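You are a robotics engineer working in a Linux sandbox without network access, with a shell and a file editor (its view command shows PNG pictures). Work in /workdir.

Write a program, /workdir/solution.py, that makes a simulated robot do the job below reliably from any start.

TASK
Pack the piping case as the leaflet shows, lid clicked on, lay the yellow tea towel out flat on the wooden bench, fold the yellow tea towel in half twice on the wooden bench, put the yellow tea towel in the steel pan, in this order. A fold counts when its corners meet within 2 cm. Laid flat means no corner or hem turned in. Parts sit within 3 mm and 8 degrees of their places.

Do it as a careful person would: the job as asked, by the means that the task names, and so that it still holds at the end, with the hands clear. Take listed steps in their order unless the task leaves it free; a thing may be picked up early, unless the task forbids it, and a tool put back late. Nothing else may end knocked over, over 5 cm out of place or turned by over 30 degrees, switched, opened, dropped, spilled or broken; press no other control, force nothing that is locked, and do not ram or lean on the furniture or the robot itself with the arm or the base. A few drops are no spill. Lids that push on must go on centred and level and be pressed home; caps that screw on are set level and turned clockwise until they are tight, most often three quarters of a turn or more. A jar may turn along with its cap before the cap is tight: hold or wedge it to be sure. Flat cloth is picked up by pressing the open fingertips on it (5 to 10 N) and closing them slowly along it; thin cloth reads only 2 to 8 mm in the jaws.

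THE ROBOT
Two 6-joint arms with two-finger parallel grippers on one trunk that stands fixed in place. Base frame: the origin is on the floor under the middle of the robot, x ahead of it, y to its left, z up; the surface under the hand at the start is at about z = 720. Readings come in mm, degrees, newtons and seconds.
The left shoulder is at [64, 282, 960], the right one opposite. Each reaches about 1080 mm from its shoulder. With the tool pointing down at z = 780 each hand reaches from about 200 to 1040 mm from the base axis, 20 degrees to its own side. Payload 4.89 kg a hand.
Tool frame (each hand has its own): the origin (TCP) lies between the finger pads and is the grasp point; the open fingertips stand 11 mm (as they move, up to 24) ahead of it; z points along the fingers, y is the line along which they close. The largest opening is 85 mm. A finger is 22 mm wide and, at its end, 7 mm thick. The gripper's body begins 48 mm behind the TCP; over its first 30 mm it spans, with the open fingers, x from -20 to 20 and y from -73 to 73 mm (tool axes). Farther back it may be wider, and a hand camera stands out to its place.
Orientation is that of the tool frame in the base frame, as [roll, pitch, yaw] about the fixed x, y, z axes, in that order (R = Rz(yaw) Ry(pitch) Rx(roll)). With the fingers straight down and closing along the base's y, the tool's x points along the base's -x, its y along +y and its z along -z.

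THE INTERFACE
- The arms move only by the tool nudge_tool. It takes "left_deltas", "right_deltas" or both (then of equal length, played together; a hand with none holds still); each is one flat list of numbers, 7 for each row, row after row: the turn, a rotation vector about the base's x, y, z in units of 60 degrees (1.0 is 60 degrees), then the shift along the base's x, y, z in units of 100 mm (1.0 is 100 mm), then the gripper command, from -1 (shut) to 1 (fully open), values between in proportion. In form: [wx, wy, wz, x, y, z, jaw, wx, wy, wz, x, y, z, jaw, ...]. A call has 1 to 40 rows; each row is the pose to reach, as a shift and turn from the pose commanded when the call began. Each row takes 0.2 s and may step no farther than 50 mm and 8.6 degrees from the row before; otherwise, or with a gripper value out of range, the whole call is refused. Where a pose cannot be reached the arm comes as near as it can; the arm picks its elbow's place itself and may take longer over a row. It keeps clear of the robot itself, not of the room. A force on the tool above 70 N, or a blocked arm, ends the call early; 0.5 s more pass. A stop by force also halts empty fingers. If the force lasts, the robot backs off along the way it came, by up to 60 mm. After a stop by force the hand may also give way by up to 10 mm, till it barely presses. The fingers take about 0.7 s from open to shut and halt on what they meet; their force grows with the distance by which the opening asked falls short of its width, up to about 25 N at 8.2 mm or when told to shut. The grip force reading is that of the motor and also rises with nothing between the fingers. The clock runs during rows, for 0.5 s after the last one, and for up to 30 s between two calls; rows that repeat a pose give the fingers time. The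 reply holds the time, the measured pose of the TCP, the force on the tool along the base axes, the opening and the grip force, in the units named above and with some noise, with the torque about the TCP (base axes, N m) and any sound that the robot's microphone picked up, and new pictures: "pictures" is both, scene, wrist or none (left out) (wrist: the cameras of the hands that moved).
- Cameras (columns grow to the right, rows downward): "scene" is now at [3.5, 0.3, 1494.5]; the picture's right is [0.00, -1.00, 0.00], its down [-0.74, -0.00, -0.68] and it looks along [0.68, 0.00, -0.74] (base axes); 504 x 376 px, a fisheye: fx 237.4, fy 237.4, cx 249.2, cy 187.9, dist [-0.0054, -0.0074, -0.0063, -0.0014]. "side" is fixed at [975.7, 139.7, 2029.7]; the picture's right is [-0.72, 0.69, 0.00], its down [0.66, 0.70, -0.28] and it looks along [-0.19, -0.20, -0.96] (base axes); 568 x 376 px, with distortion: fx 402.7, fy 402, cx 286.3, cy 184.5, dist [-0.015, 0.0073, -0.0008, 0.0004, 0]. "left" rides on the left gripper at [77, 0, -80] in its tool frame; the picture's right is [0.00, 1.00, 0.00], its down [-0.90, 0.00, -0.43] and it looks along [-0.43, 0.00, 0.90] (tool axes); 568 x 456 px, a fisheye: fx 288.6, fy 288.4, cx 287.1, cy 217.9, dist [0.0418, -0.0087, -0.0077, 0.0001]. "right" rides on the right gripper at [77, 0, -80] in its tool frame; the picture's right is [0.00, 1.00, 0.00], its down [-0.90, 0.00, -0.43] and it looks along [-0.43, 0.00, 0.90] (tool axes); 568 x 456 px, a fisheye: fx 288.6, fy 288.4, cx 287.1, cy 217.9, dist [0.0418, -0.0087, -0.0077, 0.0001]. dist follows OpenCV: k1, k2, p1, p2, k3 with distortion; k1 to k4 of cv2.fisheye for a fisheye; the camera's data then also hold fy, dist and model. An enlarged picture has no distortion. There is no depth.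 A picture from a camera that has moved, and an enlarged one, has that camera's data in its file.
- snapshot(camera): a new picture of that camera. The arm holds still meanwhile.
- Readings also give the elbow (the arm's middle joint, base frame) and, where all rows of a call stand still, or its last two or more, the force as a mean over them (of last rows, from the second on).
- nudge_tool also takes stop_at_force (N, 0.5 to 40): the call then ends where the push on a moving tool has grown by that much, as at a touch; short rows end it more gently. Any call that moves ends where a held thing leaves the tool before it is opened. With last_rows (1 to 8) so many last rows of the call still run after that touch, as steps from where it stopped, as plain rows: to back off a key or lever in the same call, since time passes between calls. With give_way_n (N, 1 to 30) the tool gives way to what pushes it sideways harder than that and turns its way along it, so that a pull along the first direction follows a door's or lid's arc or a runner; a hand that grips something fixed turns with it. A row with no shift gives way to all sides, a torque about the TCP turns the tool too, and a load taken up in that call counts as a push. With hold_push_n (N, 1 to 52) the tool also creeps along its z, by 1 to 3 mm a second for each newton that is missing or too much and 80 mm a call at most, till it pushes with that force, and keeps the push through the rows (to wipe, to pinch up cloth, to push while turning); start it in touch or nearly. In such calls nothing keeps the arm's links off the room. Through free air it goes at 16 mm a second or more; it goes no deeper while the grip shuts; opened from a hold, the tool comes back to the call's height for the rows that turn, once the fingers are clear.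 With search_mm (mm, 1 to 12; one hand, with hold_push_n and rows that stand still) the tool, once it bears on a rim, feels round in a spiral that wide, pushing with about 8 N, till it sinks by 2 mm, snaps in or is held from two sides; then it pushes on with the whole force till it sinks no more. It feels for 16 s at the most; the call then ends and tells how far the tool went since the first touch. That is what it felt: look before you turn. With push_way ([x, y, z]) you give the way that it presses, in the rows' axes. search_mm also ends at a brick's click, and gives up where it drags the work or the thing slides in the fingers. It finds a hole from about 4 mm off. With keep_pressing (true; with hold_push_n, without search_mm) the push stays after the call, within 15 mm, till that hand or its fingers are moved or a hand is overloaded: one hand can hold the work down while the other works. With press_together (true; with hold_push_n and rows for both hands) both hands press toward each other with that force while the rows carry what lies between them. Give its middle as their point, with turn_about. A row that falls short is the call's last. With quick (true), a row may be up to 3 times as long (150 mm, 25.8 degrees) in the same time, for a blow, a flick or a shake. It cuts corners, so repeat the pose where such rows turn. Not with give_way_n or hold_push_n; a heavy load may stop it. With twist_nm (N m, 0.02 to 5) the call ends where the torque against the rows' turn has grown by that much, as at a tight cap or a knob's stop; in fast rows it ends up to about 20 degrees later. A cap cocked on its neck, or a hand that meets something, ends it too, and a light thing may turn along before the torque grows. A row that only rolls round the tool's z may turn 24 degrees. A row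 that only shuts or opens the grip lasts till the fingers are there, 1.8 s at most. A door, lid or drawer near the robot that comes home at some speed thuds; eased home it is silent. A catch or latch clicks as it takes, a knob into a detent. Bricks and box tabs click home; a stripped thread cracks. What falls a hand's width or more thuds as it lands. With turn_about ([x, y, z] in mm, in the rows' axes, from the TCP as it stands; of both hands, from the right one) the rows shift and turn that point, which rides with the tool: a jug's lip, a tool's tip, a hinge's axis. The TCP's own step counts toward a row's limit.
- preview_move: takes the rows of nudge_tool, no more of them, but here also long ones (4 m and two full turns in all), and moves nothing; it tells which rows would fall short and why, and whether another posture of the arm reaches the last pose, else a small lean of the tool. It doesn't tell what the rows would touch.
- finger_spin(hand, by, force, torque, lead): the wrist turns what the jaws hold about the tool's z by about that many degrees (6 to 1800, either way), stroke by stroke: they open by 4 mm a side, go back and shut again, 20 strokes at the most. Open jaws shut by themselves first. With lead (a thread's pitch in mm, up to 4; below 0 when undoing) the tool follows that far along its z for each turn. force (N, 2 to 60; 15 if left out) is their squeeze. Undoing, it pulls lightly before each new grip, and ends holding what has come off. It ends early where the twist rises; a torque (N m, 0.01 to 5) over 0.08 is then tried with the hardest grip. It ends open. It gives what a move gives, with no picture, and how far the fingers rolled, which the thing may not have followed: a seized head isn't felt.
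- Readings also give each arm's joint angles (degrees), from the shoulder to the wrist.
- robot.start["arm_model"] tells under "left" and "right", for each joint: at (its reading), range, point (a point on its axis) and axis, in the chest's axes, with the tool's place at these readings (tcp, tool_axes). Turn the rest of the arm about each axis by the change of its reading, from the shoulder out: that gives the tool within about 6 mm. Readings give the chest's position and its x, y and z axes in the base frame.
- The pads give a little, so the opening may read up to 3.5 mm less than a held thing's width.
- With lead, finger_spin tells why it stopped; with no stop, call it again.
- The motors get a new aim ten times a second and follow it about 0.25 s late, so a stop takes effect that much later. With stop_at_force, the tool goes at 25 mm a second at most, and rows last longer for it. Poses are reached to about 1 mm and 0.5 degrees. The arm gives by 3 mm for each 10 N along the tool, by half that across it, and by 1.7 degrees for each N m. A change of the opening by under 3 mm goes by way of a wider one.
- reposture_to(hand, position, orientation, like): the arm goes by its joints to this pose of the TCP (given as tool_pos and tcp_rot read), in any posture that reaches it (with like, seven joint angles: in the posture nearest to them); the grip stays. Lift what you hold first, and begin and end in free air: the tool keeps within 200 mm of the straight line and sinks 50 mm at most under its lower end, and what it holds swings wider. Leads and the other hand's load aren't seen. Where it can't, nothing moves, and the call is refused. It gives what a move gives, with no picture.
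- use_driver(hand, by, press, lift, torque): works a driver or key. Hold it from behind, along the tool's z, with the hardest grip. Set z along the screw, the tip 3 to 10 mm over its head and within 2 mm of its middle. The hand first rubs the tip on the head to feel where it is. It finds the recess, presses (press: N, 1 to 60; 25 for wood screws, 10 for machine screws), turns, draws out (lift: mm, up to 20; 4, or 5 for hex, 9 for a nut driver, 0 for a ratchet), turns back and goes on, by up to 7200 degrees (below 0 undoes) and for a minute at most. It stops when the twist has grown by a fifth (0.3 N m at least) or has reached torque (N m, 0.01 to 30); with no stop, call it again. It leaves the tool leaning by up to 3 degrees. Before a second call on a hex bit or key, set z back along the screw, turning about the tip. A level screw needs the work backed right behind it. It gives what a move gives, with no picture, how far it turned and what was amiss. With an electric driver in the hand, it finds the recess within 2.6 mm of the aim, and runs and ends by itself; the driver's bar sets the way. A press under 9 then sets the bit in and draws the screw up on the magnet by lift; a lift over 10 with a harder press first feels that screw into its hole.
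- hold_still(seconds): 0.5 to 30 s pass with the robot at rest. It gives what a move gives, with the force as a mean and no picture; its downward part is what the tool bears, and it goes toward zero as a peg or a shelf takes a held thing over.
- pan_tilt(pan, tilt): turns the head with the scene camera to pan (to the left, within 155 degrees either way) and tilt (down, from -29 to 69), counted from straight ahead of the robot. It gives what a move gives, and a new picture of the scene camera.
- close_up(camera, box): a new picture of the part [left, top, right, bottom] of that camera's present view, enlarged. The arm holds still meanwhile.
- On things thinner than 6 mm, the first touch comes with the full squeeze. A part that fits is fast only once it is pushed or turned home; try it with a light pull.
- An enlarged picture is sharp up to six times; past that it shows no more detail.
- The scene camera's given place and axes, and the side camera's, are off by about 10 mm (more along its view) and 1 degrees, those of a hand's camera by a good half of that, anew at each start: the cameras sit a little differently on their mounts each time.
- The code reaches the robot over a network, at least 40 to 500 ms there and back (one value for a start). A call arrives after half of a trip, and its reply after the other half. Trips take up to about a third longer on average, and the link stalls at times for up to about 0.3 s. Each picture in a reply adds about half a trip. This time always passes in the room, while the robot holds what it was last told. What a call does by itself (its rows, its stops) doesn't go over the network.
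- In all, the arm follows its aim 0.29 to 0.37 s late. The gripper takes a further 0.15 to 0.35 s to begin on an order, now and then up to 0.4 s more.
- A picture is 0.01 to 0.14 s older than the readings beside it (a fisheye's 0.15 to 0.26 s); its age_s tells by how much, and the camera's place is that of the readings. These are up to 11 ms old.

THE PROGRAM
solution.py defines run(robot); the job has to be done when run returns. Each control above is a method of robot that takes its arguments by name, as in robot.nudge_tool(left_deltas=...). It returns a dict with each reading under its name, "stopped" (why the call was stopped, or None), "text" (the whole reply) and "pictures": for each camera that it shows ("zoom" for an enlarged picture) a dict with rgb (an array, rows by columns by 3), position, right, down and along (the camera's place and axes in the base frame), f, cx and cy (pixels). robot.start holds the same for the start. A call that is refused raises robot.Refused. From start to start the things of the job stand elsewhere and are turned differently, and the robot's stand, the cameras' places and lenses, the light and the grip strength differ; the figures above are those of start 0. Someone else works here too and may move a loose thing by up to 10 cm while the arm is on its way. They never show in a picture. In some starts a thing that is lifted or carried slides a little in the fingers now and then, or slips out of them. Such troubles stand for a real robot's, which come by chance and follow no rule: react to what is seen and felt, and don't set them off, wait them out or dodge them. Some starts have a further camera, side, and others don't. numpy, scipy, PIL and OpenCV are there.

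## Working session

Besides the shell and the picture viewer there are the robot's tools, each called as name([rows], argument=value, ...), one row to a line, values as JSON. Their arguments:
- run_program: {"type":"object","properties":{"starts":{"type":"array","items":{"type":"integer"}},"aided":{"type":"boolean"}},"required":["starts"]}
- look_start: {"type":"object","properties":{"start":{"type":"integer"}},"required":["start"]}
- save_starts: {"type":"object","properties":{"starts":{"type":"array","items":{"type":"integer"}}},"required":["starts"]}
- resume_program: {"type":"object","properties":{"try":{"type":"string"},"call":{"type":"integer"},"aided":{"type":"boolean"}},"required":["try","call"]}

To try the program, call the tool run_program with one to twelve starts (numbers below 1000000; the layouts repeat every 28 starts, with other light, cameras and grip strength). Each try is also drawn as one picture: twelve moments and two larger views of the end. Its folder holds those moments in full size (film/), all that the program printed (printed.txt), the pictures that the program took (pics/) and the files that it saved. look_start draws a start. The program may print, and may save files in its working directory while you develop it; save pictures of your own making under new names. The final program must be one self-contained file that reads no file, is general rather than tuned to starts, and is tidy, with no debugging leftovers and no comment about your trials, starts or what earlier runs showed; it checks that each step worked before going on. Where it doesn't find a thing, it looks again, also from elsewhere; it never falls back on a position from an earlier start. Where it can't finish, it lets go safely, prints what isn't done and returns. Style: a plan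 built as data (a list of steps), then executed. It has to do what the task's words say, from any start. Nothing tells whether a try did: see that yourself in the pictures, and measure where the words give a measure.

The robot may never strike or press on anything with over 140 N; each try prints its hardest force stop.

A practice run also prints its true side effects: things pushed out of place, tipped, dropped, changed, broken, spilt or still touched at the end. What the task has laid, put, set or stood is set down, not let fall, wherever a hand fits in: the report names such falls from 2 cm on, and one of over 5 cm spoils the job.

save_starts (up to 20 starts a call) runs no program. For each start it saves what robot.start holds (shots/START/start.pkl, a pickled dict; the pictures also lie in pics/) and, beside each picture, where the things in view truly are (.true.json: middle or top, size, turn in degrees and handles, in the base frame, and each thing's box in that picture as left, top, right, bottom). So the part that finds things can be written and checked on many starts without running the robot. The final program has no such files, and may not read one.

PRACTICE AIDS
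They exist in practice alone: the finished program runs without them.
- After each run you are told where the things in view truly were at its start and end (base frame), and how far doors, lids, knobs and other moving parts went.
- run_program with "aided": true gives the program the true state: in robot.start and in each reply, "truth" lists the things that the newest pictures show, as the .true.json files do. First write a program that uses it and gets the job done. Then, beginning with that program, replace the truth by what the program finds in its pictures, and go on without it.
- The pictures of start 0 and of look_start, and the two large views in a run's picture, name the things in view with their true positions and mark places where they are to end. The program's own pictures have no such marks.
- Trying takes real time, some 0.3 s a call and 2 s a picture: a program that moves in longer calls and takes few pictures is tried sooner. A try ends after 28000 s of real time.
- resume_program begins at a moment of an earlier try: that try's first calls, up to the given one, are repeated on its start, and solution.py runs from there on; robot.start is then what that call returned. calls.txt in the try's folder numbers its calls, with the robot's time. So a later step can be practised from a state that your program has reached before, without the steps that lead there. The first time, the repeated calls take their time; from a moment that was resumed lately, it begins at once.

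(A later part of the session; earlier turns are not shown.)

run_program(starts=[142,169,172,184,173,189,179,183,196,199,204,205], aided=true)

```text
start 142: the program ran to its end; ended at 1578 s after 670 calls; force stops 0; side effects: none; picture: runs/032_start142/film.png
truly, at the start (base frame, mm): piping case middle [558.0, -117.0, 736.0], turned 93.0 degrees; red piping tip middle [678.0, 120.0, 741.0], turned -40.0 degrees; orange piping tip middle [669.0, 28.0, 749.0], turned -94.0 degrees; yellow piping tip middle [745.0, -5.0, 749.0], turned 52.0 degrees; green piping tip middle [653.0, -152.0, 741.0], turned -164.0 degrees; teal piping tip middle [533.0, 101.0, 741.0], turned 174.0 degrees; blue piping tip middle [807.0, -208.0, 741.0], turned -76.0 degrees; purple piping tip middle [723.0, -89.0, 749.0], turned -84.0 degrees; pink piping tip middle [744.0, 111.0, 730.0], turned -133.0 degrees; brown piping tip middle [650.0, -267.0, 741.0], turned -143.0 degrees; case lid middle [848.0, -55.0, 769.0], turned -90.0 degrees; yellow tea towel middle [772.0, -401.0, 743.0], its own corners [[751.0, -364.0, 721.0], [698.0, -465.0, 738.0], [742.0, -535.0, 726.0], [879.0, -314.0, 721.0]], 28% lying open; wooden bench top [821.0, -390.0, 720.0], turned 90.0 degrees; towel pan top [707.0, -715.0, 724.0], turned -75.0 degrees; black pastry board middle [788.0, -55.0, 724.0], turned -90.0 degrees; steel pan middle [707.0, -715.0, 740.0], turned -75.0 degrees
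truly, at the end (base frame, mm): piping case middle [557.0, -116.0, 736.0], turned 93.0 degrees; red piping tip middle [678.0, 120.0, 741.0], turned -40.0 degrees; orange piping tip middle [669.0, 28.0, 749.0], turned -94.0 degrees; yellow piping tip middle [745.0, -5.0, 749.0], turned 52.0 degrees; green piping tip middle [653.0, -152.0, 741.0], turned -164.0 degrees; teal piping tip middle [533.0, 101.0, 741.0], turned 174.0 degrees; blue piping tip middle [807.0, -208.0, 741.0], turned -76.0 degrees; purple piping tip middle [723.0, -89.0, 749.0], turned -84.0 degrees; pink piping tip middle [803.0, -461.0, 730.0], turned -166.0 degrees; brown piping tip middle [528.0, -42.0, 755.0], turned -79.0 degrees; case lid middle [848.0, -55.0, 769.0], turned -90.0 degrees; yellow tea towel middle [601.0, -370.0, 737.0], its own corners [[653.0, -545.0, 721.0], [576.0, -311.0, 721.0], [594.0, -267.0, 721.0], [631.0, -504.0, 721.0]], 30% lying open; wooden bench top [821.0, -390.0, 720.0], turned 90.0 degrees; towel pan top [707.0, -715.0, 724.0], turned -75.0 degrees; black pastry board middle [788.0, -55.0, 724.0], turned -90.0 degrees
TIMEUP

start 169: the program ran to its end; ended at 1304 s after 561 calls; force stops 0; side effects: none; picture: runs/032_start169/film.png
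truly, at the start (base frame, mm): piping case middle [688.0, 295.0, 736.0], turned -90.0 degrees; red piping tip middle [744.0, 501.0, 741.0], turned 113.0 degrees; orange piping tip middle [851.0, 262.0, 749.0], turned -52.0 degrees; yellow piping tip middle [591.0, 269.0, 741.0], turned -37.0 degrees; green piping tip middle [617.0, 426.0, 741.0], turned -109.0 degrees; teal piping tip middle [841.0, 463.0, 730.0], turned 1.0 degrees; blue piping tip middle [837.0, 87.0, 741.0], turned 131.0 degrees; purple piping tip middle [793.0, 253.0, 749.0], turned -4.0 degrees; pink piping tip middle [874.0, 479.0, 741.0], turned 1.0 degrees; brown piping tip middle [918.0, 135.0, 741.0], turned 120.0 degrees; case lid middle [945.0, 299.0, 769.0], turned -91.0 degrees; yellow tea towel middle [789.0, -35.0, 743.0], its own corners [[791.0, 10.0, 721.0], [702.0, -68.0, 727.0], [752.0, -187.0, 721.0], [912.0, 63.0, 721.0]], 29% lying open; wooden bench top [921.0, -40.0, 720.0], turned 90.0 degrees; towel pan top [863.0, -425.0, 724.0], turned -86.0 degrees; black pastry board middle [885.0, 300.0, 724.0], turned -91.0 degrees; steel pan middle [863.0, -425.0, 740.0], turned -86.0 degrees
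truly, at the end (base frame, mm): piping case middle [689.0, 296.0, 736.0], turned -90.0 degrees; red piping tip middle [665.0, 353.0, 755.0], turned 170.0 degrees; orange piping tip middle [665.0, 315.0, 755.0], turned 9.0 degrees; yellow piping tip middle [664.0, 277.0, 755.0], turned -96.0 degrees; green piping tip middle [666.0, 239.0, 755.0], turned -153.0 degrees; teal piping tip middle [713.0, 371.0, 755.0], turned 82.0 degrees; blue piping tip middle [713.0, 333.0, 755.0], turned 137.0 degrees; purple piping tip middle [713.0, 296.0, 755.0], turned 56.0 degrees; pink piping tip middle [713.0, 258.0, 755.0], turned -73.0 degrees; brown piping tip middle [713.0, 220.0, 755.0], turned 86.0 degrees; case lid middle [689.0, 296.0, 768.0], turned -90.0 degrees; yellow tea towel middle [687.0, -94.0, 725.0], its own corners [[722.0, -326.0, 721.0], [827.0, 52.0, 737.0], [629.0, 144.0, 721.0], [793.0, -235.0, 721.0]], 55% lying open; wooden bench top [921.0, -40.0, 720.0], turned 90.0 degrees; towel pan top [863.0, -425.0, 724.0], turned -86.0 degrees; black pastry board middle [885.0, 300.0, 724.0], turned -91.0 degrees; piping case leaflet middle [1145.0, 110.0, 853.0], turned -91.0 degrees
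Could not fold the towel in half again: the towel's corners do not meet.
TIMEUP

start 172: the program ran to its end; ended at 1569 s after 690 calls; force stops 0; side effects: none; picture: runs/032_start172/film.png
truly, at the start (base frame, mm): piping case middle [646.0, 86.0, 736.0], turned -90.0 degrees; red piping tip middle [782.0, 313.0, 730.0], turned 1.0 degrees; orange piping tip middle [551.0, 174.0, 741.0], turned -168.0 degrees; yellow piping tip middle [740.0, -34.0, 741.0], turned 122.0 degrees; green piping tip middle [922.0, 46.0, 749.0], turned 164.0 degrees; teal piping tip middle [861.0, -31.0, 730.0], turned -131.0 degrees; blue piping tip middle [711.0, 303.0, 741.0], turned 145.0 degrees; purple piping tip middle [618.0, 289.0, 741.0], turned 83.0 degrees; pink piping tip middle [790.0, 41.0, 749.0], turned -66.0 degrees; brown piping tip middle [911.0, 354.0, 741.0], turned -13.0 degrees; case lid middle [907.0, 203.0, 769.0], turned 84.0 degrees; yellow tea towel middle [727.0, -215.0, 743.0], its own corners [[729.0, -173.0, 721.0], [638.0, -241.0, 731.0], [694.0, -360.0, 721.0], [866.0, -149.0, 722.0]], 27% lying open; wooden bench top [871.0, -190.0, 720.0], turned 90.0 degrees; towel pan top [809.0, -516.0, 724.0], turned -107.0 degrees; black pastry board middle [838.0, 145.0, 724.0], turned -90.0 degrees; steel pan middle [809.0, -516.0, 740.0], turned -107.0 degrees
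truly, at the end (base frame, mm): piping case middle [647.0, 86.0, 736.0], turned -90.0 degrees; red piping tip middle [624.0, 143.0, 755.0], turned 46.0 degrees; orange piping tip middle [624.0, 105.0, 755.0], turned 138.0 degrees; yellow piping tip middle [623.0, 67.0, 755.0], turned 180.0 degrees; green piping tip middle [624.0, 29.0, 755.0], turned 97.0 degrees; teal piping tip middle [671.0, 162.0, 755.0], turned 150.0 degrees; blue piping tip middle [672.0, 124.0, 755.0], turned 76.0 degrees; purple piping tip middle [672.0, 86.0, 755.0], turned 1.0 degrees; pink piping tip middle [672.0, 48.0, 755.0], turned -120.0 degrees; brown piping tip middle [671.0, 11.0, 755.0], turned -26.0 degrees; case lid middle [647.0, 86.0, 768.0], turned 90.0 degrees; yellow tea towel middle [633.0, -190.0, 729.0], its own corners [[583.0, -85.0, 721.0], [585.0, -92.0, 721.0], [566.0, -105.0, 727.0], [606.0, -78.0, 721.0]], 24% lying open; wooden bench top [871.0, -190.0, 720.0], turned 90.0 degrees; towel pan top [809.0, -516.0, 724.0], turned -107.0 degrees
TIMEUP

start 184: the program ran to its end; ended at 957 s after 414 calls; force stops 0; side effects: none; picture: runs/032_start184/film.png
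truly, at the start (base frame, mm): piping case middle [688.0, 295.0, 736.0], turned -90.0 degrees; red piping tip middle [985.0, 371.0, 749.0], turned 95.0 degrees; orange piping tip middle [831.0, 499.0, 741.0], turned -90.0 degrees; yellow piping tip middle [779.0, 382.0, 749.0], turned -77.0 degrees; green piping tip middle [797.0, 107.0, 741.0], turned -82.0 degrees; teal piping tip middle [898.0, 478.0, 741.0], turned -60.0 degrees; blue piping tip middle [620.0, 137.0, 741.0], turned -97.0 degrees; purple piping tip middle [777.0, 443.0, 741.0], turned 5.0 degrees; pink piping tip middle [725.0, 447.0, 741.0], turned 98.0 degrees; brown piping tip middle [920.0, 371.0, 749.0], turned -1.0 degrees; case lid middle [937.0, 201.0, 769.0], turned 83.0 degrees; yellow tea towel middle [772.0, -20.0, 742.0], its own corners [[761.0, 25.0, 721.0], [691.0, -66.0, 731.0], [719.0, -117.0, 721.0], [884.0, 94.0, 721.0]], 28% lying open; wooden bench top [920.0, -40.0, 720.0], turned 90.0 degrees; towel pan top [874.0, -394.0, 724.0], turned -115.0 degrees; black pastry board middle [888.0, 295.0, 724.0], turned -90.0 degrees
truly, at the end (base frame, mm): piping case middle [690.0, 294.0, 736.0], turned -90.0 degrees; red piping tip middle [666.0, 351.0, 755.0], turned 179.0 degrees; orange piping tip middle [667.0, 314.0, 755.0], turned -36.0 degrees; yellow piping tip middle [666.0, 275.0, 755.0], turned -135.0 degrees; green piping tip middle [666.0, 237.0, 755.0], turned -83.0 degrees; teal piping tip middle [714.0, 370.0, 755.0], turned -13.0 degrees; blue piping tip middle [714.0, 332.0, 755.0], turned -140.0 degrees; purple piping tip middle [714.0, 294.0, 755.0], turned 61.0 degrees; pink piping tip middle [714.0, 256.0, 755.0], turned 142.0 degrees; brown piping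 tip middle [714.0, 219.0, 755.0], turned 50.0 degrees; case lid middle [690.0, 294.0, 768.0], turned 90.0 degrees; yellow tea towel middle [890.0, -396.0, 731.0], its own corners [[947.0, -502.0, 731.0], [952.0, -497.0, 733.0], [950.0, -499.0, 725.0], [948.0, -505.0, 726.0]], 26% lying open; wooden bench top [920.0, -40.0, 720.0], turned 90.0 degrees; towel pan top [874.0, -394.0, 724.0], turned -115.0 degrees
The job is done.

start 173: the program ran to its end; ended at 1596 s after 690 calls; force stops 0; side effects: none; picture: runs/032_start173/film.png
truly, at the start (base frame, mm): piping case middle [637.0, 350.0, 736.0], turned -85.0 degrees; red piping tip middle [642.0, 137.0, 741.0], turned -7.0 degrees; orange piping tip middle [877.0, 481.0, 741.0], turned -130.0 degrees; yellow piping tip middle [777.0, 237.0, 749.0], turned -9.0 degrees; green piping tip middle [801.0, 378.0, 749.0], turned -67.0 degrees; teal piping tip middle [753.0, 464.0, 741.0], turned -110.0 degrees; blue piping tip middle [696.0, 120.0, 741.0], turned 111.0 degrees; purple piping tip middle [772.0, 88.0, 741.0], turned 26.0 degrees; pink piping tip middle [781.0, 131.0, 730.0], turned 5.0 degrees; brown piping tip middle [736.0, 316.0, 749.0], turned 145.0 degrees; case lid middle [898.0, 295.0, 769.0], turned -90.0 degrees; yellow tea towel middle [711.0, 2.0, 740.0], its own corners [[703.0, 28.0, 721.0], [637.0, -48.0, 721.0], [641.0, -23.0, 731.0], [820.0, 82.0, 721.0]], 24% lying open; wooden bench top [871.0, -40.0, 720.0], turned 90.0 degrees; towel pan top [854.0, -369.0, 724.0], turned -86.0 degrees; black pastry board middle [838.0, 295.0, 724.0], turned -90.0 degrees
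truly, at the end (base frame, mm): piping case middle [643.0, 351.0, 736.0], turned -83.0 degrees; red piping tip middle [612.0, 405.0, 755.0], turned -34.0 degrees; orange piping tip middle [617.0, 367.0, 755.0], turned -66.0 degrees; yellow piping tip middle [622.0, 329.0, 755.0], turned 172.0 degrees; green piping tip middle [626.0, 292.0, 755.0], turned -122.0 degrees; teal piping tip middle [658.0, 430.0, 755.0], turned -48.0 degrees; blue piping tip middle [662.0, 392.0, 755.0], turned 22.0 degrees; purple piping tip middle [717.0, -45.0, 732.0], turned 163.0 degrees; pink piping tip middle [672.0, 316.0, 755.0], turned 164.0 degrees; brown piping tip middle [676.0, 279.0, 755.0], turned 89.0 degrees; case lid middle [643.0, 351.0, 768.0], turned -83.0 degrees; yellow tea towel middle [651.0, -57.0, 725.0], its own corners [[752.0, 108.0, 721.0], [747.0, 75.0, 721.0], [730.0, -223.0, 721.0], [768.0, -199.0, 723.0]], 52% lying open; wooden bench top [871.0, -40.0, 720.0], turned 90.0 degrees; towel pan top [854.0, -369.0, 724.0], turned -86.0 degrees; piping case leaflet middle [1093.0, 37.0, 853.0], turned -89.0 degrees
Could not fold the towel in half: the towel's corners do not meet.
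TIMEUP

start 189: the program ran to its end; ended at 658 s after 378 calls; force stops 0; side effects: none; picture: runs/032_start189/film.png
truly, at the start (base frame, mm): piping case middle [317.0, 524.0, 736.0], turned -38.0 degrees; red piping tip middle [384.0, 873.0, 741.0], turned 14.0 degrees; orange piping tip middle [364.0, 582.0, 732.0], turned 131.0 degrees; yellow piping tip middle [298.0, 794.0, 741.0], turned -103.0 degrees; green piping tip middle [227.0, 698.0, 741.0], turned 79.0 degrees; teal piping tip middle [361.0, 733.0, 749.0], turned 166.0 degrees; blue piping tip middle [435.0, 583.0, 749.0], turned 156.0 degrees; purple piping tip middle [469.0, 460.0, 741.0], turned -85.0 degrees; pink piping tip middle [428.0, 656.0, 749.0], turned 159.0 degrees; brown piping tip middle [602.0, 594.0, 741.0], turned 84.0 degrees; case lid middle [515.0, 767.0, 769.0], turned 148.0 degrees; yellow tea towel middle [620.0, 364.0, 742.0], its own corners [[586.0, 408.0, 721.0], [579.0, 283.0, 721.0], [599.0, 290.0, 766.0], [668.0, 500.0, 721.0]], 25% lying open; wooden bench top [750.0, 481.0, 720.0], turned 135.0 degrees; towel pan top [983.0, 268.0, 724.0], turned -23.0 degrees
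truly, at the end (base frame, mm): piping case middle [318.0, 525.0, 736.0], turned -37.0 degrees; red piping tip middle [384.0, 873.0, 741.0], turned 14.0 degrees; orange piping tip middle [253.0, 721.0, 730.0], turned 140.0 degrees; yellow piping tip middle [319.0, 495.0, 755.0], turned 92.0 degrees; green piping tip middle [371.0, 501.0, 744.0], turned -47.0 degrees; teal piping tip middle [272.0, 590.0, 755.0], turned -150.0 degrees; blue piping tip middle [303.0, 567.0, 755.0], turned 108.0 degrees; purple piping tip middle [332.0, 544.0, 755.0], turned -109.0 degrees; pink piping tip middle [363.0, 522.0, 755.0], turned 89.0 degrees; brown piping tip middle [393.0, 498.0, 755.0], turned 46.0 degrees; case lid middle [515.0, 767.0, 769.0], turned 148.0 degrees; yellow tea towel middle [620.0, 364.0, 742.0], its own corners [[586.0, 408.0, 721.0], [579.0, 283.0, 721.0], [599.0, 290.0, 766.0], [668.0, 500.0, 721.0]], 25% lying open; wooden bench top [750.0, 481.0, 720.0], turned 135.0 degrees; towel pan top [983.0, 268.0, 724.0], turned -23.0 degrees; black pastry board middle [482.0, 694.0, 724.0], turned -49.0 degrees
Could not put the orange tip on its peg: the orange tip is not on its peg.
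Not done: put the orange tip on its peg; put the red tip on its peg; click the lid on; lay the towel out flat; fold the towel in half; fold the towel in half again; put the towel in the pan.

start 179: the program ran to its end; ended at 967 s after 461 calls; force stops 0; side effects: teal tip is still touched; pastry towel is still touched; picture: runs/032_start179/film.png
truly, at the start (base frame, mm): piping case middle [513.0, 188.0, 736.0], turned -97.0 degrees; red piping tip middle [672.0, -23.0, 741.0], turned -20.0 degrees; orange piping tip middle [731.0, -5.0, 741.0], turned 54.0 degrees; yellow piping tip middle [619.0, 376.0, 741.0], turned 46.0 degrees; green piping tip middle [717.0, 343.0, 741.0], turned 160.0 degrees; blue piping tip middle [690.0, 214.0, 749.0], turned -159.0 degrees; purple piping tip middle [597.0, 18.0, 741.0], turned -71.0 degrees; pink piping tip middle [535.0, 347.0, 741.0], turned 74.0 degrees; brown piping tip middle [636.0, 133.0, 749.0], turned -153.0 degrees; case lid middle [798.0, 195.0, 769.0], turned -90.0 degrees; yellow tea towel middle [736.0, -108.0, 743.0], its own corners [[729.0, -58.0, 721.0], [646.0, -151.0, 721.0], [735.0, -236.0, 721.0], [865.0, -39.0, 721.0]], 29% lying open; wooden bench top [771.0, -140.0, 720.0], turned 90.0 degrees; towel pan top [754.0, -489.0, 724.0], turned -67.0 degrees; black pastry board middle [738.0, 195.0, 724.0], turned -90.0 degrees
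truly, at the end (base frame, mm): piping case middle [513.0, 188.0, 736.0], turned -97.0 degrees; red piping tip middle [672.0, -23.0, 741.0], turned -20.0 degrees; orange piping tip middle [731.0, -5.0, 741.0], turned 54.0 degrees; yellow piping tip middle [619.0, 376.0, 741.0], turned 46.0 degrees; green piping tip middle [717.0, 343.0, 741.0], turned 160.0 degrees; teal piping tip middle [879.0, -90.0, 1066.0], turned 30.0 degrees; blue piping tip middle [541.0, 223.0, 755.0], turned -134.0 degrees; purple piping tip middle [536.0, 185.0, 755.0], turned -106.0 degrees; pink piping tip middle [532.0, 148.0, 755.0], turned -4.0 degrees; brown piping tip middle [527.0, 110.0, 755.0], turned 153.0 degrees; case lid middle [798.0, 195.0, 769.0], turned -90.0 degrees; yellow tea towel middle [889.0, -93.0, 898.0], its own corners [[934.0, -91.0, 791.0], [855.0, -154.0, 721.0], [894.0, -28.0, 825.0], [885.0, -97.0, 1062.0]], 10% lying open; wooden bench top [771.0, -140.0, 720.0], turned 90.0 degrees; towel pan top [754.0, -489.0, 724.0], turned -67.0 degrees; piping case leaflet middle [993.0, 25.0, 853.0], turned -90.0 degrees; black pastry board middle [738.0, 195.0, 724.0], turned -90.0 degrees
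TIMEUP

start 183: the program ran to its end; ended at 1649 s after 705 calls; force stops 0; side effects: none; picture: runs/032_start183/film.png
truly, at the start (base frame, mm): piping case middle [588.0, 345.0, 736.0], turned -90.0 degrees; red piping tip middle [644.0, 565.0, 741.0], turned -88.0 degrees; orange piping tip middle [575.0, 172.0, 741.0], turned -176.0 degrees; yellow piping tip middle [650.0, 150.0, 741.0], turned -87.0 degrees; teal piping tip middle [696.0, 477.0, 741.0], turned 50.0 degrees; blue piping tip middle [577.0, 495.0, 741.0], turned -84.0 degrees; purple piping tip middle [692.0, 400.0, 749.0], turned -59.0 degrees; pink piping tip middle [884.0, 287.0, 749.0], turned -117.0 degrees; brown piping tip middle [742.0, 528.0, 741.0], turned 69.0 degrees; case lid middle [849.0, 425.0, 769.0], turned 104.0 degrees; yellow tea towel middle [745.0, 63.0, 744.0], its own corners [[720.0, 100.0, 722.0], [669.0, 11.0, 742.0], [715.0, -3.0, 746.0], [849.0, 156.0, 721.0]], 26% lying open; wooden bench top [821.0, 10.0, 720.0], turned 90.0 degrees; towel pan top [751.0, -329.0, 724.0], turned -94.0 degrees; black pastry board middle [788.0, 345.0, 724.0], turned -90.0 degrees; steel pan middle [751.0, -329.0, 740.0], turned -94.0 degrees
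truly, at the end (base frame, mm): piping case middle [588.0, 345.0, 736.0], turned -90.0 degrees; red piping tip middle [644.0, 565.0, 741.0], turned -88.0 degrees; orange piping tip middle [575.0, 172.0, 741.0], turned -176.0 degrees; yellow piping tip middle [650.0, 150.0, 741.0], turned -87.0 degrees; green piping tip middle [746.0, -61.0, 734.0], turned 32.0 degrees; teal piping tip middle [612.0, 421.0, 755.0], turned 32.0 degrees; blue piping tip middle [613.0, 384.0, 755.0], turned -49.0 degrees; purple piping tip middle [612.0, 346.0, 755.0], turned 0.0 degrees; pink piping tip middle [612.0, 307.0, 755.0], turned -141.0 degrees; brown piping tip middle [612.0, 270.0, 755.0], turned 122.0 degrees; case lid middle [849.0, 425.0, 769.0], turned 104.0 degrees; yellow tea towel middle [683.0, -73.0, 736.0], its own corners [[848.0, -102.0, 721.0], [706.0, -77.0, 757.0], [445.0, -28.0, 709.0], [746.0, 7.0, 723.0]], 29% lying open; wooden bench top [821.0, 10.0, 720.0], turned 90.0 degrees; towel pan top [751.0, -329.0, 724.0], turned -94.0 degrees; steel pan middle [751.0, -329.0, 740.0], turned -94.0 degrees
TIMEUP

start 196: the program ran to its end; ended at 1480 s after 623 calls; force stops 0; side effects: pastry towel is still touched; picture: runs/032_start196/film.png
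truly, at the start (base frame, mm): piping case middle [588.0, 245.0, 736.0], turned -90.0 degrees; red piping tip middle [707.0, 393.0, 741.0], turned -164.0 degrees; orange piping tip middle [564.0, 24.0, 741.0], turned -38.0 degrees; yellow piping tip middle [498.0, 287.0, 741.0], turned 143.0 degrees; green piping tip middle [792.0, 435.0, 741.0], turned -49.0 degrees; teal piping tip middle [606.0, 85.0, 741.0], turned -19.0 degrees; blue piping tip middle [749.0, 293.0, 749.0], turned 7.0 degrees; purple piping tip middle [741.0, 67.0, 741.0], turned 118.0 degrees; pink piping tip middle [758.0, 413.0, 730.0], turned -162.0 degrees; brown piping tip middle [534.0, 405.0, 741.0], turned 171.0 degrees; case lid middle [848.0, 245.0, 769.0], turned -90.0 degrees; yellow tea towel middle [749.0, -59.0, 742.0], its own corners [[742.0, -10.0, 721.0], [664.0, -95.0, 721.0], [774.0, -170.0, 721.0], [873.0, 30.0, 721.0]], 29% lying open; wooden bench top [821.0, -90.0, 720.0], turned 90.0 degrees; towel pan top [668.0, -402.0, 724.0], turned -80.0 degrees; steel pan middle [668.0, -402.0, 740.0], turned -80.0 degrees; black pastry board middle [788.0, 245.0, 724.0], turned -90.0 degrees
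truly, at the end (base frame, mm): piping case middle [588.0, 243.0, 736.0], turned -90.0 degrees; red piping tip middle [564.0, 299.0, 755.0], turned 135.0 degrees; orange piping tip middle [565.0, 262.0, 755.0], turned -74.0 degrees; yellow piping tip middle [564.0, 224.0, 755.0], turned 81.0 degrees; green piping tip middle [565.0, 186.0, 755.0], turned -16.0 degrees; teal piping tip middle [612.0, 318.0, 755.0], turned -61.0 degrees; blue piping tip middle [613.0, 281.0, 755.0], turned 67.0 degrees; purple piping tip middle [612.0, 243.0, 755.0], turned 147.0 degrees; pink piping tip middle [612.0, 204.0, 755.0], turned 157.0 degrees; brown piping tip middle [612.0, 166.0, 755.0], turned 95.0 degrees; case lid middle [588.0, 243.0, 768.0], turned -90.0 degrees; yellow tea towel middle [587.0, -274.0, 762.0], its own corners [[574.0, -106.0, 721.0], [578.0, -128.0, 721.0], [633.0, -286.0, 730.0], [568.0, -279.0, 741.0]], 25% lying open; wooden bench top [821.0, -90.0, 720.0], turned 90.0 degrees; towel pan top [668.0, -402.0, 724.0], turned -80.0 degrees; steel pan middle [668.0, -402.0, 740.0], turned -80.0 degrees; black pastry board middle [788.0, 245.0, 724.0], turned -90.0 degrees
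Could not fold the towel in half again: the towel's corners do not meet.
Could not put the towel in the pan: the fingers do not get hold of the towel.
TIMEUP

start 199: the program ran to its end; ended at 1435 s after 604 calls; force stops 0; side effects: none; picture: runs/032_start199/film.png
truly, at the start (base frame, mm): piping case middle [624.0, 390.0, 736.0], turned 94.0 degrees; red piping tip middle [603.0, 199.0, 741.0], turned -92.0 degrees; orange piping tip middle [1030.0, 300.0, 741.0], turned -3.0 degrees; yellow piping tip middle [846.0, 155.0, 741.0], turned 17.0 degrees; green piping tip middle [695.0, 251.0, 741.0], turned 116.0 degrees; teal piping tip middle [879.0, 86.0, 741.0], turned 132.0 degrees; blue piping tip middle [766.0, 318.0, 749.0], turned -93.0 degrees; purple piping tip middle [650.0, 240.0, 741.0], turned 101.0 degrees; pink piping tip middle [690.0, 121.0, 741.0], turned 13.0 degrees; brown piping tip middle [872.0, 487.0, 741.0], turned 176.0 degrees; case lid middle [898.0, 295.0, 769.0], turned -90.0 degrees; yellow tea towel middle [777.0, -94.0, 740.0], its own corners [[779.0, -45.0, 721.0], [685.0, -122.0, 721.0], [707.0, -151.0, 779.0], [908.0, -18.0, 721.0]], 26% lying open; wooden bench top [871.0, -40.0, 720.0], turned 90.0 degrees; towel pan top [688.0, -322.0, 724.0], turned -85.0 degrees; steel pan middle [688.0, -322.0, 740.0], turned -85.0 degrees; black pastry board middle [838.0, 295.0, 724.0], turned -90.0 degrees
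truly, at the end (base frame, mm): piping case middle [625.0, 391.0, 736.0], turned 94.0 degrees; red piping tip middle [653.0, 336.0, 755.0], turned -140.0 degrees; orange piping tip middle [650.0, 374.0, 755.0], turned 127.0 degrees; yellow piping tip middle [648.0, 411.0, 755.0], turned 97.0 degrees; green piping tip middle [644.0, 449.0, 755.0], turned 179.0 degrees; teal piping tip middle [607.0, 313.0, 755.0], turned 79.0 degrees; blue piping tip middle [604.0, 351.0, 755.0], turned -160.0 degrees; purple piping tip middle [602.0, 389.0, 755.0], turned 42.0 degrees; pink piping tip middle [598.0, 426.0, 755.0], turned -34.0 degrees; brown piping tip middle [596.0, 465.0, 755.0], turned -153.0 degrees; case lid middle [625.0, 391.0, 768.0], turned -86.0 degrees; yellow tea towel middle [688.0, -327.0, 732.0], its own corners [[578.0, -297.0, 725.0], [586.0, -265.0, 729.0], [584.0, -268.0, 731.0], [585.0, -268.0, 739.0]], 24% lying open; wooden bench top [871.0, -40.0, 720.0], turned 90.0 degrees; towel pan top [688.0, -322.0, 724.0], turned -85.0 degrees; steel pan middle [688.0, -322.0, 740.0], turned -85.0 degrees
Could not put the towel in the pan: the towel's corners do not meet.
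TIMEUP

start 204: the program ran to its end; ended at 1427 s after 565 calls; force stops 0; side effects: none; picture: runs/032_start204/film.png
truly, at the start (base frame, mm): piping case middle [675.0, 254.0, 736.0], turned -85.0 degrees; red piping tip middle [1099.0, 259.0, 741.0], turned 77.0 degrees; orange piping tip middle [907.0, 387.0, 741.0], turned -75.0 degrees; yellow piping tip middle [837.0, 293.0, 749.0], turned 136.0 degrees; green piping tip middle [736.0, 73.0, 741.0], turned 0.0 degrees; teal piping tip middle [740.0, 442.0, 741.0], turned 62.0 degrees; blue piping tip middle [865.0, 83.0, 741.0], turned -131.0 degrees; purple piping tip middle [810.0, 141.0, 749.0], turned 153.0 degrees; pink piping tip middle [831.0, 428.0, 741.0], turned 79.0 degrees; brown piping tip middle [790.0, 348.0, 749.0], turned 164.0 degrees; case lid middle [948.0, 245.0, 769.0], turned -90.0 degrees; yellow tea towel middle [778.0, -140.0, 741.0], its own corners [[749.0, -97.0, 721.0], [711.0, -195.0, 736.0], [740.0, -181.0, 766.0], [854.0, -2.0, 721.0]], 26% lying open; wooden bench top [920.0, -90.0, 720.0], turned 90.0 degrees; towel pan top [840.0, -360.0, 724.0], turned -89.0 degrees; black pastry board middle [888.0, 245.0, 724.0], turned -90.0 degrees
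truly, at the end (base frame, mm): piping case middle [675.0, 257.0, 736.0], turned -85.0 degrees; red piping tip middle [645.0, 312.0, 755.0], turned 22.0 degrees; orange piping tip middle [649.0, 274.0, 755.0], turned -59.0 degrees; yellow piping tip middle [652.0, 235.0, 755.0], turned 72.0 degrees; green piping tip middle [656.0, 198.0, 755.0], turned -30.0 degrees; teal piping tip middle [691.0, 334.0, 755.0], turned -10.0 degrees; blue piping tip middle [695.0, 296.0, 755.0], turned -179.0 degrees; purple piping tip middle [698.0, 259.0, 755.0], turned 85.0 degrees; pink piping tip middle [702.0, 221.0, 755.0], turned 10.0 degrees; brown piping tip middle [706.0, 184.0, 755.0], turned -149.0 degrees; case lid middle [675.0, 257.0, 768.0], turned -85.0 degrees; yellow tea towel middle [797.0, -35.0, 722.0], its own corners [[999.0, -196.0, 721.0], [591.0, -174.0, 721.0], [592.0, 118.0, 722.0], [1003.0, 111.0, 721.0]], 94% lying open; wooden bench top [920.0, -90.0, 720.0], turned 90.0 degrees; towel pan top [840.0, -360.0, 724.0], turned -89.0 degrees; piping case leaflet middle [1129.0, -61.0, 853.0], turned -88.0 degrees
Could not fold the towel in half again: the towel's corners do not meet.
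TIMEUP

start 205: the program ran to its end; ended at 76 s after 26 calls; force stops 0; side effects: none; picture: runs/032_start205/film.png
truly, at the start (base frame, mm): piping case middle [363.0, 556.0, 736.0], turned -93.0 degrees; red piping tip middle [489.0, 695.0, 741.0], turned -57.0 degrees; orange piping tip middle [585.0, 731.0, 741.0], turned -12.0 degrees; yellow piping tip middle [558.0, 627.0, 749.0], turned -124.0 degrees; green piping tip middle [507.0, 644.0, 749.0], turned -120.0 degrees; teal piping tip middle [414.0, 344.0, 741.0], turned -115.0 degrees; blue piping tip middle [743.0, 613.0, 741.0], turned 36.0 degrees; purple piping tip middle [485.0, 384.0, 741.0], turned -154.0 degrees; pink piping tip middle [560.0, 580.0, 749.0], turned 101.0 degrees; brown piping tip middle [646.0, 321.0, 741.0], turned 56.0 degrees; case lid middle [648.0, 545.0, 769.0], turned -90.0 degrees; yellow tea towel middle [542.0, 222.0, 742.0], its own corners [[541.0, 271.0, 721.0], [456.0, 205.0, 745.0], [460.0, 97.0, 722.0], [695.0, 274.0, 721.0]], 29% lying open; wooden bench top [620.0, 210.0, 720.0], turned 90.0 degrees; towel pan top [494.0, -127.0, 724.0], turned -60.0 degrees; steel pan middle [494.0, -127.0, 740.0], turned -60.0 degrees
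truly, at the end (base frame, mm): piping case middle [363.0, 556.0, 736.0], turned -93.0 degrees; red piping tip middle [489.0, 695.0, 741.0], turned -57.0 degrees; orange piping tip middle [585.0, 731.0, 741.0], turned -12.0 degrees; yellow piping tip middle [558.0, 627.0, 749.0], turned -124.0 degrees; green piping tip middle [507.0, 644.0, 749.0], turned -120.0 degrees; teal piping tip middle [414.0, 344.0, 741.0], turned -115.0 degrees; blue piping tip middle [743.0, 613.0, 741.0], turned 36.0 degrees; purple piping tip middle [485.0, 384.0, 741.0], turned -154.0 degrees; pink piping tip middle [560.0, 580.0, 749.0], turned 101.0 degrees; brown piping tip middle [646.0, 321.0, 741.0], turned 56.0 degrees; case lid middle [648.0, 545.0, 769.0], turned -90.0 degrees; yellow tea towel middle [542.0, 222.0, 742.0], its own corners [[541.0, 271.0, 721.0], [456.0, 205.0, 745.0], [460.0, 97.0, 722.0], [695.0, 274.0, 721.0]], 29% lying open; wooden bench top [620.0, 210.0, 720.0], turned 90.0 degrees; towel pan top [494.0, -127.0, 724.0], turned -60.0 degrees; black pastry board middle [588.0, 545.0, 724.0], turned -90.0 degrees
Could not put the brown tip on its peg: the towel is not in sight.
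Not done: put the brown tip on its peg; put the pink tip on its peg; put the purple tip on its peg; put the blue tip on its peg; put the teal tip on its peg; put the green tip on its peg; put the yellow tip on its peg; put the orange tip on its peg; put the red tip on its peg; click the lid on; lay the towel out flat; fold the towel in half; fold the towel in half again; put the towel in the pan.
```

```bash
cd /workdir; for n in 205 142 173 189; do echo "######## $n"; grep -v "^#\|casefit\|  box\|inhand\|  short\|lidfit" runs/032_start$n/log.txt | awk '/===== click the lid/{exit} {print}' | cut -c1-170 | awk 'NR<=42'; done
```

```text
######## 205
===== find the things of the job
===== put the brown tip on its peg
PLAN brown left 4 [ 0.  0. -1.] None None
MISSED Blocked('the right hand has no clear way back')
FAILED Failed('the towel is not in sight')
######## 142
===== find the things of the job
===== put the brown tip on its peg
PLAN brown right 4 [ 0.  0. -1.] None None
  seated brown [ 3.1 -3.6  5.6] 0.58 1.0
===== put the pink tip on its peg
PLAN pink right 69 [ 0.05 -0.3  -0.95] [ 593.40344364 -273.2170437   720.        ] -72.0
MISSED Dropped('stopped in row 4 (right hand): the held thing left the tool; the commanded pose is now the measured one')
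  seated pink [ 1.8 -8.1  5.3] 0.36 1.0
  incase pink 0.1 [78. 25. 10.]
TRUTH watch open 0.28 top 794.0 corners [[751, -364, 721], [698, -465, 738], [742, -535, 726], [879, -314, 721]] d01,32,03,12,02,13 [115, 260, 137, 84, 171, 236]
CORNERS [([889, -309], 35, 1.5), ([742, -531], -146, 4.2), ([663, -384], -167, 6.4), ([773, -289], 86, 5.0), ([707, -474], -121, 4.2), ([682, -430], -171, 6.2)]
  plan 9 6 4 [23, 15, 25, 23, 19] 1
SCHEME 15 {'right': ([859, -330, 721], 35)} [ 191. -210.] -120  300.0 0 {'r': [0, 0, 12, 12, 0, 0, 0, 0, 0, 0, 0, 0, 0, 0, 0, 0]}
  shift [ 4. -2.  0.] 2.2 1.0 37
  PINCH right 0 3.5 40.1 0 7.0
  PINCH right 1 4.1 40.1 -1 7.0
  PINCH right 2 4.0 39.9 -2 7.0
  plan 54 50 5 [35, 36, 41, 100, 41] 1
SCHEME 35 {} [125.  48.] -90  20.0 0 {'r': [0, 12, 12, 0, 0, 0, 0, 0, 0, 0, 0, 0]}
TRUTH watch open 0.33 top 779.0 corners [[604, -363, 761], [562, -270, 726], [594, -441, 721], [602, -603, 736]] d01,32,03,12,02,13 [108, 163, 241, 174, 88, 336]
MISSED Missed('the pink tip is not where it was')
  seated pink [-1.6 -6.7  5.8] 0.37 1.0
  seated pink [-1.6 -6.7  5.8] 0.37 1.0
  incase pink 0.1 [79. 26. 10.]
TRUTH watch open 0.33 top 779.0 corners [[604, -363, 761], [562, -270, 726], [594, -441, 721], [602, -603, 736]] d01,32,03,12,02,13 [108, 163, 241, 174, 88, 336]
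CORNERS [([588, -605], -92, 3.9), ([626, -244], 73, 0.8), ([492, -358], -172, 1.8), ([707, -336], 15, 2.7)]
  plan 7 6 4 [0, 0, 12, 37, 41] 2
SCHEME 0 {'right': ([591, -528, 721], -92)} [ 130. -247.] -90  300.0 0 {'r': [0, 0, 0, 0, 0, 0, 0, 0, 0, 0, 0, 0]}
  shift [ -2. -14.   0.] 2.1 1.0 55
  PINCH right 0 3.6 39.5 0 7.0
  PINCH right 1 2.9 39.7 -1 7.0
  plan 39 35 5 [0, 44, 31, 31, 32] 0
SCHEME 0 {} [133. -40.] 0  20.0 0 {'r': [0, 0, 0, 0, 0, 0, 0, 0, 0, 0, 0, 0, 0, 0]}
TRUTH watch open 0.27 top 786.0 corners [[634, -401, 721], [528, -462, 727], [615, -395, 721], [885, -388, 721]] d01,32,03,12,02,13 [122, 270, 251, 110, 20, 365]
MISSED Missed('the pink tip is not where it was')
  seated pink [-1.8 -7.8  5.6] 0.39 1.0
  seated pink [-1.8 -7.8  5.6] 0.39 1.0
  incase pink 0.1 [79. 26. 10.]
TRUTH watch open 0.27 top 786.0 corners [[634, -401, 721], [528, -462, 727], [615, -395, 721], [885, -388, 721]] d01,32,03,12,02,13 [122, 270, 251, 110, 20, 365]
CORNERS [([905, -387], 22, 5.4), ([527, -461], -177, 1.2), ([570, -371], 126, 1.3), ([583, -526], -119, 3.4), ([622, -530], -70, 3.3), ([650, -356], 91, 3.3)]
  plan 7 5 4 [0, 0, 12, 10, 36] 1
SCHEME 0 {'right': ([833, -415, 721], 22)} [ 102. -245.] -120  300.0 0 {'r': [0, 0, 0, 0, 0, 0, 0, 0, 0, 0, 0, 0, 0, 0, 0, 0]}
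######## 173
===== find the things of the job
===== put the brown tip on its peg
PLAN brown left 4 [ 0.  0. -1.] None None
  seated brown [-2.1 -1.3  5.5] 0.71 1.0
===== put the pink tip on its peg
PLAN pink left 12 [ 0.  0. -1.] [868.96682981 117.18927604 720.        ] -0.0
PLAN pink left 55 [ 0.54 -0.23 -0.81] [ 596.53320015 -104.85783029  720.        ] -70.0
PLAN pink left 6 [ 0.  0. -1.] None None
  seated pink [-2.7 -2.2  5.7] 0.67 1.0
===== put the purple tip on its peg
PLAN purple left 58 [-0.17 -0.62 -0.77] None None
MISSED Dropped('stopped in row 5 (left hand): the held thing left the tool; the commanded pose is now the measured one')
  seated purple [-1.7 -2.8  5.8] 0.32 1.0
  incase purple 0.29 [-12.  31.  11.]
PLAN purple left 5 [ 0.  0. -1.] None None
FORCED DROP
MISSED Missed('forced')
  seated purple [-1.1 -2.   5.8] 0.37 1.0
===== put the blue tip on its peg
MISSED Missed('the blue tip is not where it was')
  seated blue [-1.1 -2.5  5.8] 0.34 1.0
TRUTH watch open 0.32 top 797.0 corners [[641, 190, 723], [651, 95, 721], [647, 172, 768], [671, 308, 797]] d01,32,03,12,02,13 [96, 141, 142, 90, 49, 227]
CORNERS [([715, 90], -72, 2.2), ([566, 169], -143, 4.7), ([649, 95], -104, 5.4), ([598, 128], -143, 6.0)]
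  plan 11 11 4 [0, 0, 10, 37, 40] 1
SCHEME 0 {'left': ([703, 125, 721], -72)} [155. 468.] 91  300.0 0 {'l': [0, 0, 0, 0, 0, 0, 0, 0, 0, 0, 0, 0, 0, 0, 0, 0]}
  shift [ 4. -2.  0.] 2.5 1.0 40
  PINCH left 0 2.8 39.7 0 7.0
  plan 112 100 10 [28, 54, 74] 1
SCHEME 28 {} [142. -88.] 90  20.0 0 {'l': [0, 12, 12, 12, 12, 12, 24, 24, 12, 0, 0, 0, 0, 0]}
TRUTH watch open 0.35 top 778.0 corners [[716, -159, 724], [736, -11, 721], [558, 128, 721], [649, -90, 721]] d01,32,03,12,02,13 [149, 236, 96, 226, 328, 118]
PLAN blue left 57 [ 0.  0. -1.] [733.97483098 118.65905523 720.        ] -0.0
PLAN blue left 2 [ 0.  0. -1.] [733.97483098 118.65905523 720.        ] -0.0
PLAN blue right 67 [ 0.28 -0.13 -0.95] [ 594.57349455 -284.84716207  720.        ] -72.0
PLAN blue left 6 [ 0.  0. -1.] None None
  seated blue [-1.2  1.2  5.7] 0.67 1.0
===== put the teal tip on its peg
PLAN teal left 5 [ 0.  0. -1.] None None
  seated teal [2.2 0.2 6.3] 0.63 1.0
===== put the green tip on its peg
PLAN green left 5 [ 0.  0. -1.] None None
  seated green [-2.7 -2.1  5.5] 0.71 1.0
===== put the yellow tip on its peg
######## 189
===== find the things of the job
===== put the brown tip on its peg
PLAN brown left 3 [ 0.  0. -1.] None None
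  seated brown [-1.1 -4.2  5.4] 0.73 1.0
===== put the pink tip on its peg
PLAN pink left 9 [-0.12 -0.12 -0.98] None None
  seated pink [-1.8 -3.9  5.8] 0.62 1.0
===== put the purple tip on its peg
PLAN purple left 14 [-0.17 -0.04 -0.98] None None
  seated purple [ 0.9 -4.1  5.7] 0.65 1.0
===== put the blue tip on its peg
PLAN blue left 15 [-0.3  -0.17 -0.94] None None
  seated blue [-1.3  1.2  5.9] 0.72 1.0
===== put the teal tip on its peg
PLAN teal left 19 [-0.17 -0.3  -0.94] None None
  seated teal [ 1.  -3.8  5.3] 0.61 0.98
===== put the green tip on its peg
PLAN green left 9 [-0.04 -0.17 -0.98] None None
FORCED DROP
MISSED Missed('forced')
  seated green [-2.7 -7.4  4.3] 0.65 1.0
===== put the yellow tip on its peg
PLAN yellow left 18 [-0.09 -0.33 -0.94] None None
MISSED Dropped('stopped in row 17 (left hand): the held thing left the tool; the commanded pose is now the measured one')
  seated yellow [-5.2  0.5  5.2] 0.48 1.0
  seated yellow [-5.2  0.5  5.2] 0.48 1.0
  incase yellow 0.1 [80. 24. 10.]
PLAN yellow left 66 [-0.09 -0.58 -0.81] [635.23969328 594.42952632 720.        ] -68.0
PLAN yellow left 17 [-0.3  -0.17 -0.94] None None
  seated yellow [-5.4  0.5  5.3] 0.85 1.0
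===== put the orange tip on its peg
PLAN orange left 12 [ 0.  0. -1.] [253.19156983 721.07561338 720.        ] -0.0
PLAN orange left 1 [ 0.  0. -1.] [253.19156983 721.07561338 720.        ] -0.0
PLAN orange left 2 [ 0.  0. -1.] [253.19156983 721.07561338 720.        ] -0.0
PLAN orange left 2 [ 0.  0. -1.] [253.19156983 721.07561338 720.        ] -0.0
PLAN orange left 2 [ 0.  0. -1.] [253.19156983 721.07561338 720.        ] -0.0
PLAN orange left 2 [ 0.  0. -1.] [253.19156983 721.07561338 720.        ] -0.0
PLAN orange left 2 [ 0.  0. -1.] [253.19156983 721.07561338 720.        ] -0.0
PLAN orange left 2 [ 0.  0. -1.] [253.19156983 721.07561338 720.        ] -0.0
PLAN orange left 2 [ 0.  0. -1.] [253.19156983 721.07561338 720.        ] -0.0
PLAN orange left 2 [ 0.  0. -1.] [253.19156983 721.07561338 720.        ] -0.0
FAILED Failed('the orange tip is not on its peg')
```

```bash
cd /workdir && for n in 169 172 184 173 196 199 204; do echo "######## $n"; awk '/===== lay the towel/{f=1} f' runs/032_start$n/log.txt | grep "=====\|PROBE\|FOLD?\|GATHER\|BARE\|FAILED\|TRUTH watch" | awk '/===== fold the towel in half$/{g=1} /===== lay/{g=0;print} g' | sed 's/corners.*d01,32,03,12,02,13//' | cut -c1-150; done
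```

```text
######## 169
===== lay the towel out flat
===== fold the towel in half
TRUTH watch open 0.52 top 733.0  [5, 5, 316, 313, 318, 311]
FOLD? [210. 212. 317. 323.] [2.4 2.8 6.3 5.5]
===== fold the towel in half again
PROBE left off 0 open 64.0 F 15.0 step 6 tilt 0 w 3.5 z [723. 723. 721. 721.] moved [33. 36. 33. 33.]
TRUTH watch open 0.33 top 750.0  [160, 155, 4, 11, 153, 162]
FOLD? [197. 207. 220. 257.] [36.4  5.   8.4 61.6]
FAILED Missed("the towel's corners do not meet")
===== lay the towel out flat
######## 172
===== lay the towel out flat
===== fold the towel in half
TRUTH watch open 0.51 top 735.0  [2, 14, 314, 317, 319, 312]
FOLD? [210. 213. 316. 324.] [-1.7  9.7  6.2  3.5]
===== fold the towel in half again
PROBE left off 0 open 64.0 F 22.0 step 6 tilt 10 w 2.5 z [734. 722. 721. 721.] moved [30. 27. 26. 27.]
PROBE left off 85 open 40 F 26 step 6 tilt 10 w 2.7 z [731. 721. 721. 721.] moved [11. 46.  9.  8.]
PROBE left off 0 open 64 F 32 step 6 tilt 10 w 3.4 z [733. 722. 721. 721.] moved [34. 55. 47. 32.]
PROBE left off 85 open 76 F 15 step 6 tilt 10 w 6.1 z [732. 722. 721. 721.] moved [ 4. 27. 33.  3.]
PROBE left off 0 open 64 F 15 step 2.5 tilt 10 w 7.0 z [732. 721. 721. 721.] moved [28. 26. 26. 26.]
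######## 184
===== lay the towel out flat
===== fold the towel in half
TRUTH watch open 0.52 top 738.0  [4, 4, 317, 315, 315, 317]
FOLD? [210. 213. 318. 323.] [8.9 6.6 6.7 3.7]
===== fold the towel in half again
PROBE right off 0 open 64.0 F 22.0 step 6 tilt 10 w 9.3 z [724. 723. 721. 721.] moved [43. 37. 37. 36.]
TRUTH watch open 0.27 top 738.0  [10, 7, 5, 7, 11, 8]
FOLD? [163. 168. 209. 217.] [10.6  2.4  6.6  9. ]
===== put the towel in the pan
  GATHER right 13.3 26.5
  BARE 0.0 10.0
TRUTH watch open 0.26 top 746.0  [7, 6, 6, 8, 7, 11]
FOLD? [162. 163. 203. 210.] [ 5.   6.3  2.7 10.4]
######## 173
===== lay the towel out flat
===== fold the towel in half
TRUTH watch open 0.52 top 752.0  [34, 44, 305, 297, 331, 271]
FOLD? [203. 219. 319. 334.] [ 3.1 25.6  5.5 -1.4]
FAILED Missed("the towel's corners do not meet")
===== lay the towel out flat
######## 196
===== lay the towel out flat
===== fold the towel in half
TRUTH watch open 0.53 top 728.0  [3, 6, 317, 316, 317, 316]
FOLD? [210. 210. 318. 318.] [3.4 3.4 7.  4.2]
===== fold the towel in half again
PROBE left off 0 open 64.0 F 22.0 step 6 tilt 10 w 6.6 z [727. 723. 721. 721.] moved [45. 64. 46. 37.]
TRUTH watch open 0.28 top 741.0  [27, 8, 29, 3, 26, 9]
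FOLD? [166. 166. 210. 231.] [ 9.8  2.6  7.7 21.2]
FAILED Missed("the towel's corners do not meet")
===== lay the towel out flat
===== fold the towel in half
TRUTH watch open 0.51 top 730.0  [5, 4, 317, 317, 320, 314]
FOLD? [207. 211. 320. 320.] [ 6.8  5.4  6.8 -1. ]
===== fold the towel in half again
PROBE left off 0 open 64.0 F 22.0 step 6 tilt 10 w 3.2 z [725. 723. 721. 721.] moved [64. 41. 31. 39.]
TRUTH watch open 0.27 top 758.0  [54, 8, 49, 3, 54, 7]
FOLD? [162. 166. 199. 219.] [ 5.5  5.4  4.3 11.2]
===== put the towel in the pan
  GATHER right 12.0 36.5
  BARE 0.432 11.6
FAILED Missed('the fingers do not get hold of the towel')
===== lay the towel out flat
######## 199
===== lay the towel out flat
===== fold the towel in half
TRUTH watch open 0.52 top 729.0  [6, 6, 312, 319, 317, 314]
FOLD? [207. 210. 316. 316.] [3.1 6.8 3.9 3.9]
===== fold the towel in half again
PROBE right off 0 open 64.0 F 15.0 step 6 tilt 10 w 4.7 z [727. 724. 721. 721.] moved [27. 37. 27. 38.]
TRUTH watch open 0.26 top 748.0  [5, 10, 9, 3, 8, 9]
FOLD? [164. 164. 207. 210.] [3.9 7.1 4.9 7.5]
===== put the towel in the pan
  GATHER right 19.7 27.8
  BARE 0.0 19.7
TRUTH watch open 0.24 top 788.0  [139, 16, 149, 128, 157, 134]
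FOLD? [122. 181. 235. 243.] [20.8 12.7 24.6 -1.2]
FAILED Missed("the towel's corners do not meet")
===== lay the towel out flat
===== fold the towel in half
TRUTH watch open 0.49 top 736.0  [3, 6, 317, 317, 315, 319]
FOLD? [205. 211. 313. 318.] [-1.6  3.6  6.6 -1. ]
===== fold the towel in half again
PROBE right off 0 open 64.0 F 15.0 step 6 tilt 10 w 8.8 z [723. 722. 721. 721.] moved [38. 32. 36. 30.]
TRUTH watch open 0.27 top 745.0  [24, 7, 17, 2, 22, 10]
FOLD? [163. 164. 207. 218.] [10.4  3.2  6.   4.4]
===== put the towel in the pan
  GATHER right 5.8 15.1
  BARE 0.0 4.5
######## 204
===== lay the towel out flat
===== fold the towel in half
TRUTH watch open 0.52 top 729.0  [7, 2, 314, 312, 314, 312]
FOLD? [210. 211. 318. 320.] [2.9 6.9 6.9 3. ]
===== fold the towel in half again
PROBE right off 0 open 64.0 F 22.0 step 6 tilt 20 w 4.1 z [727. 723. 721. 721.] moved [53. 59. 44. 57.]
TRUTH watch open 0.28 top 746.0  [22, 21, 9, 17, 30, 18]
FOLD? [170. 170. 207. 228.] [15.   8.6  4.9  9.8]
FAILED Missed("the towel's corners do not meet")
===== lay the towel out flat
```

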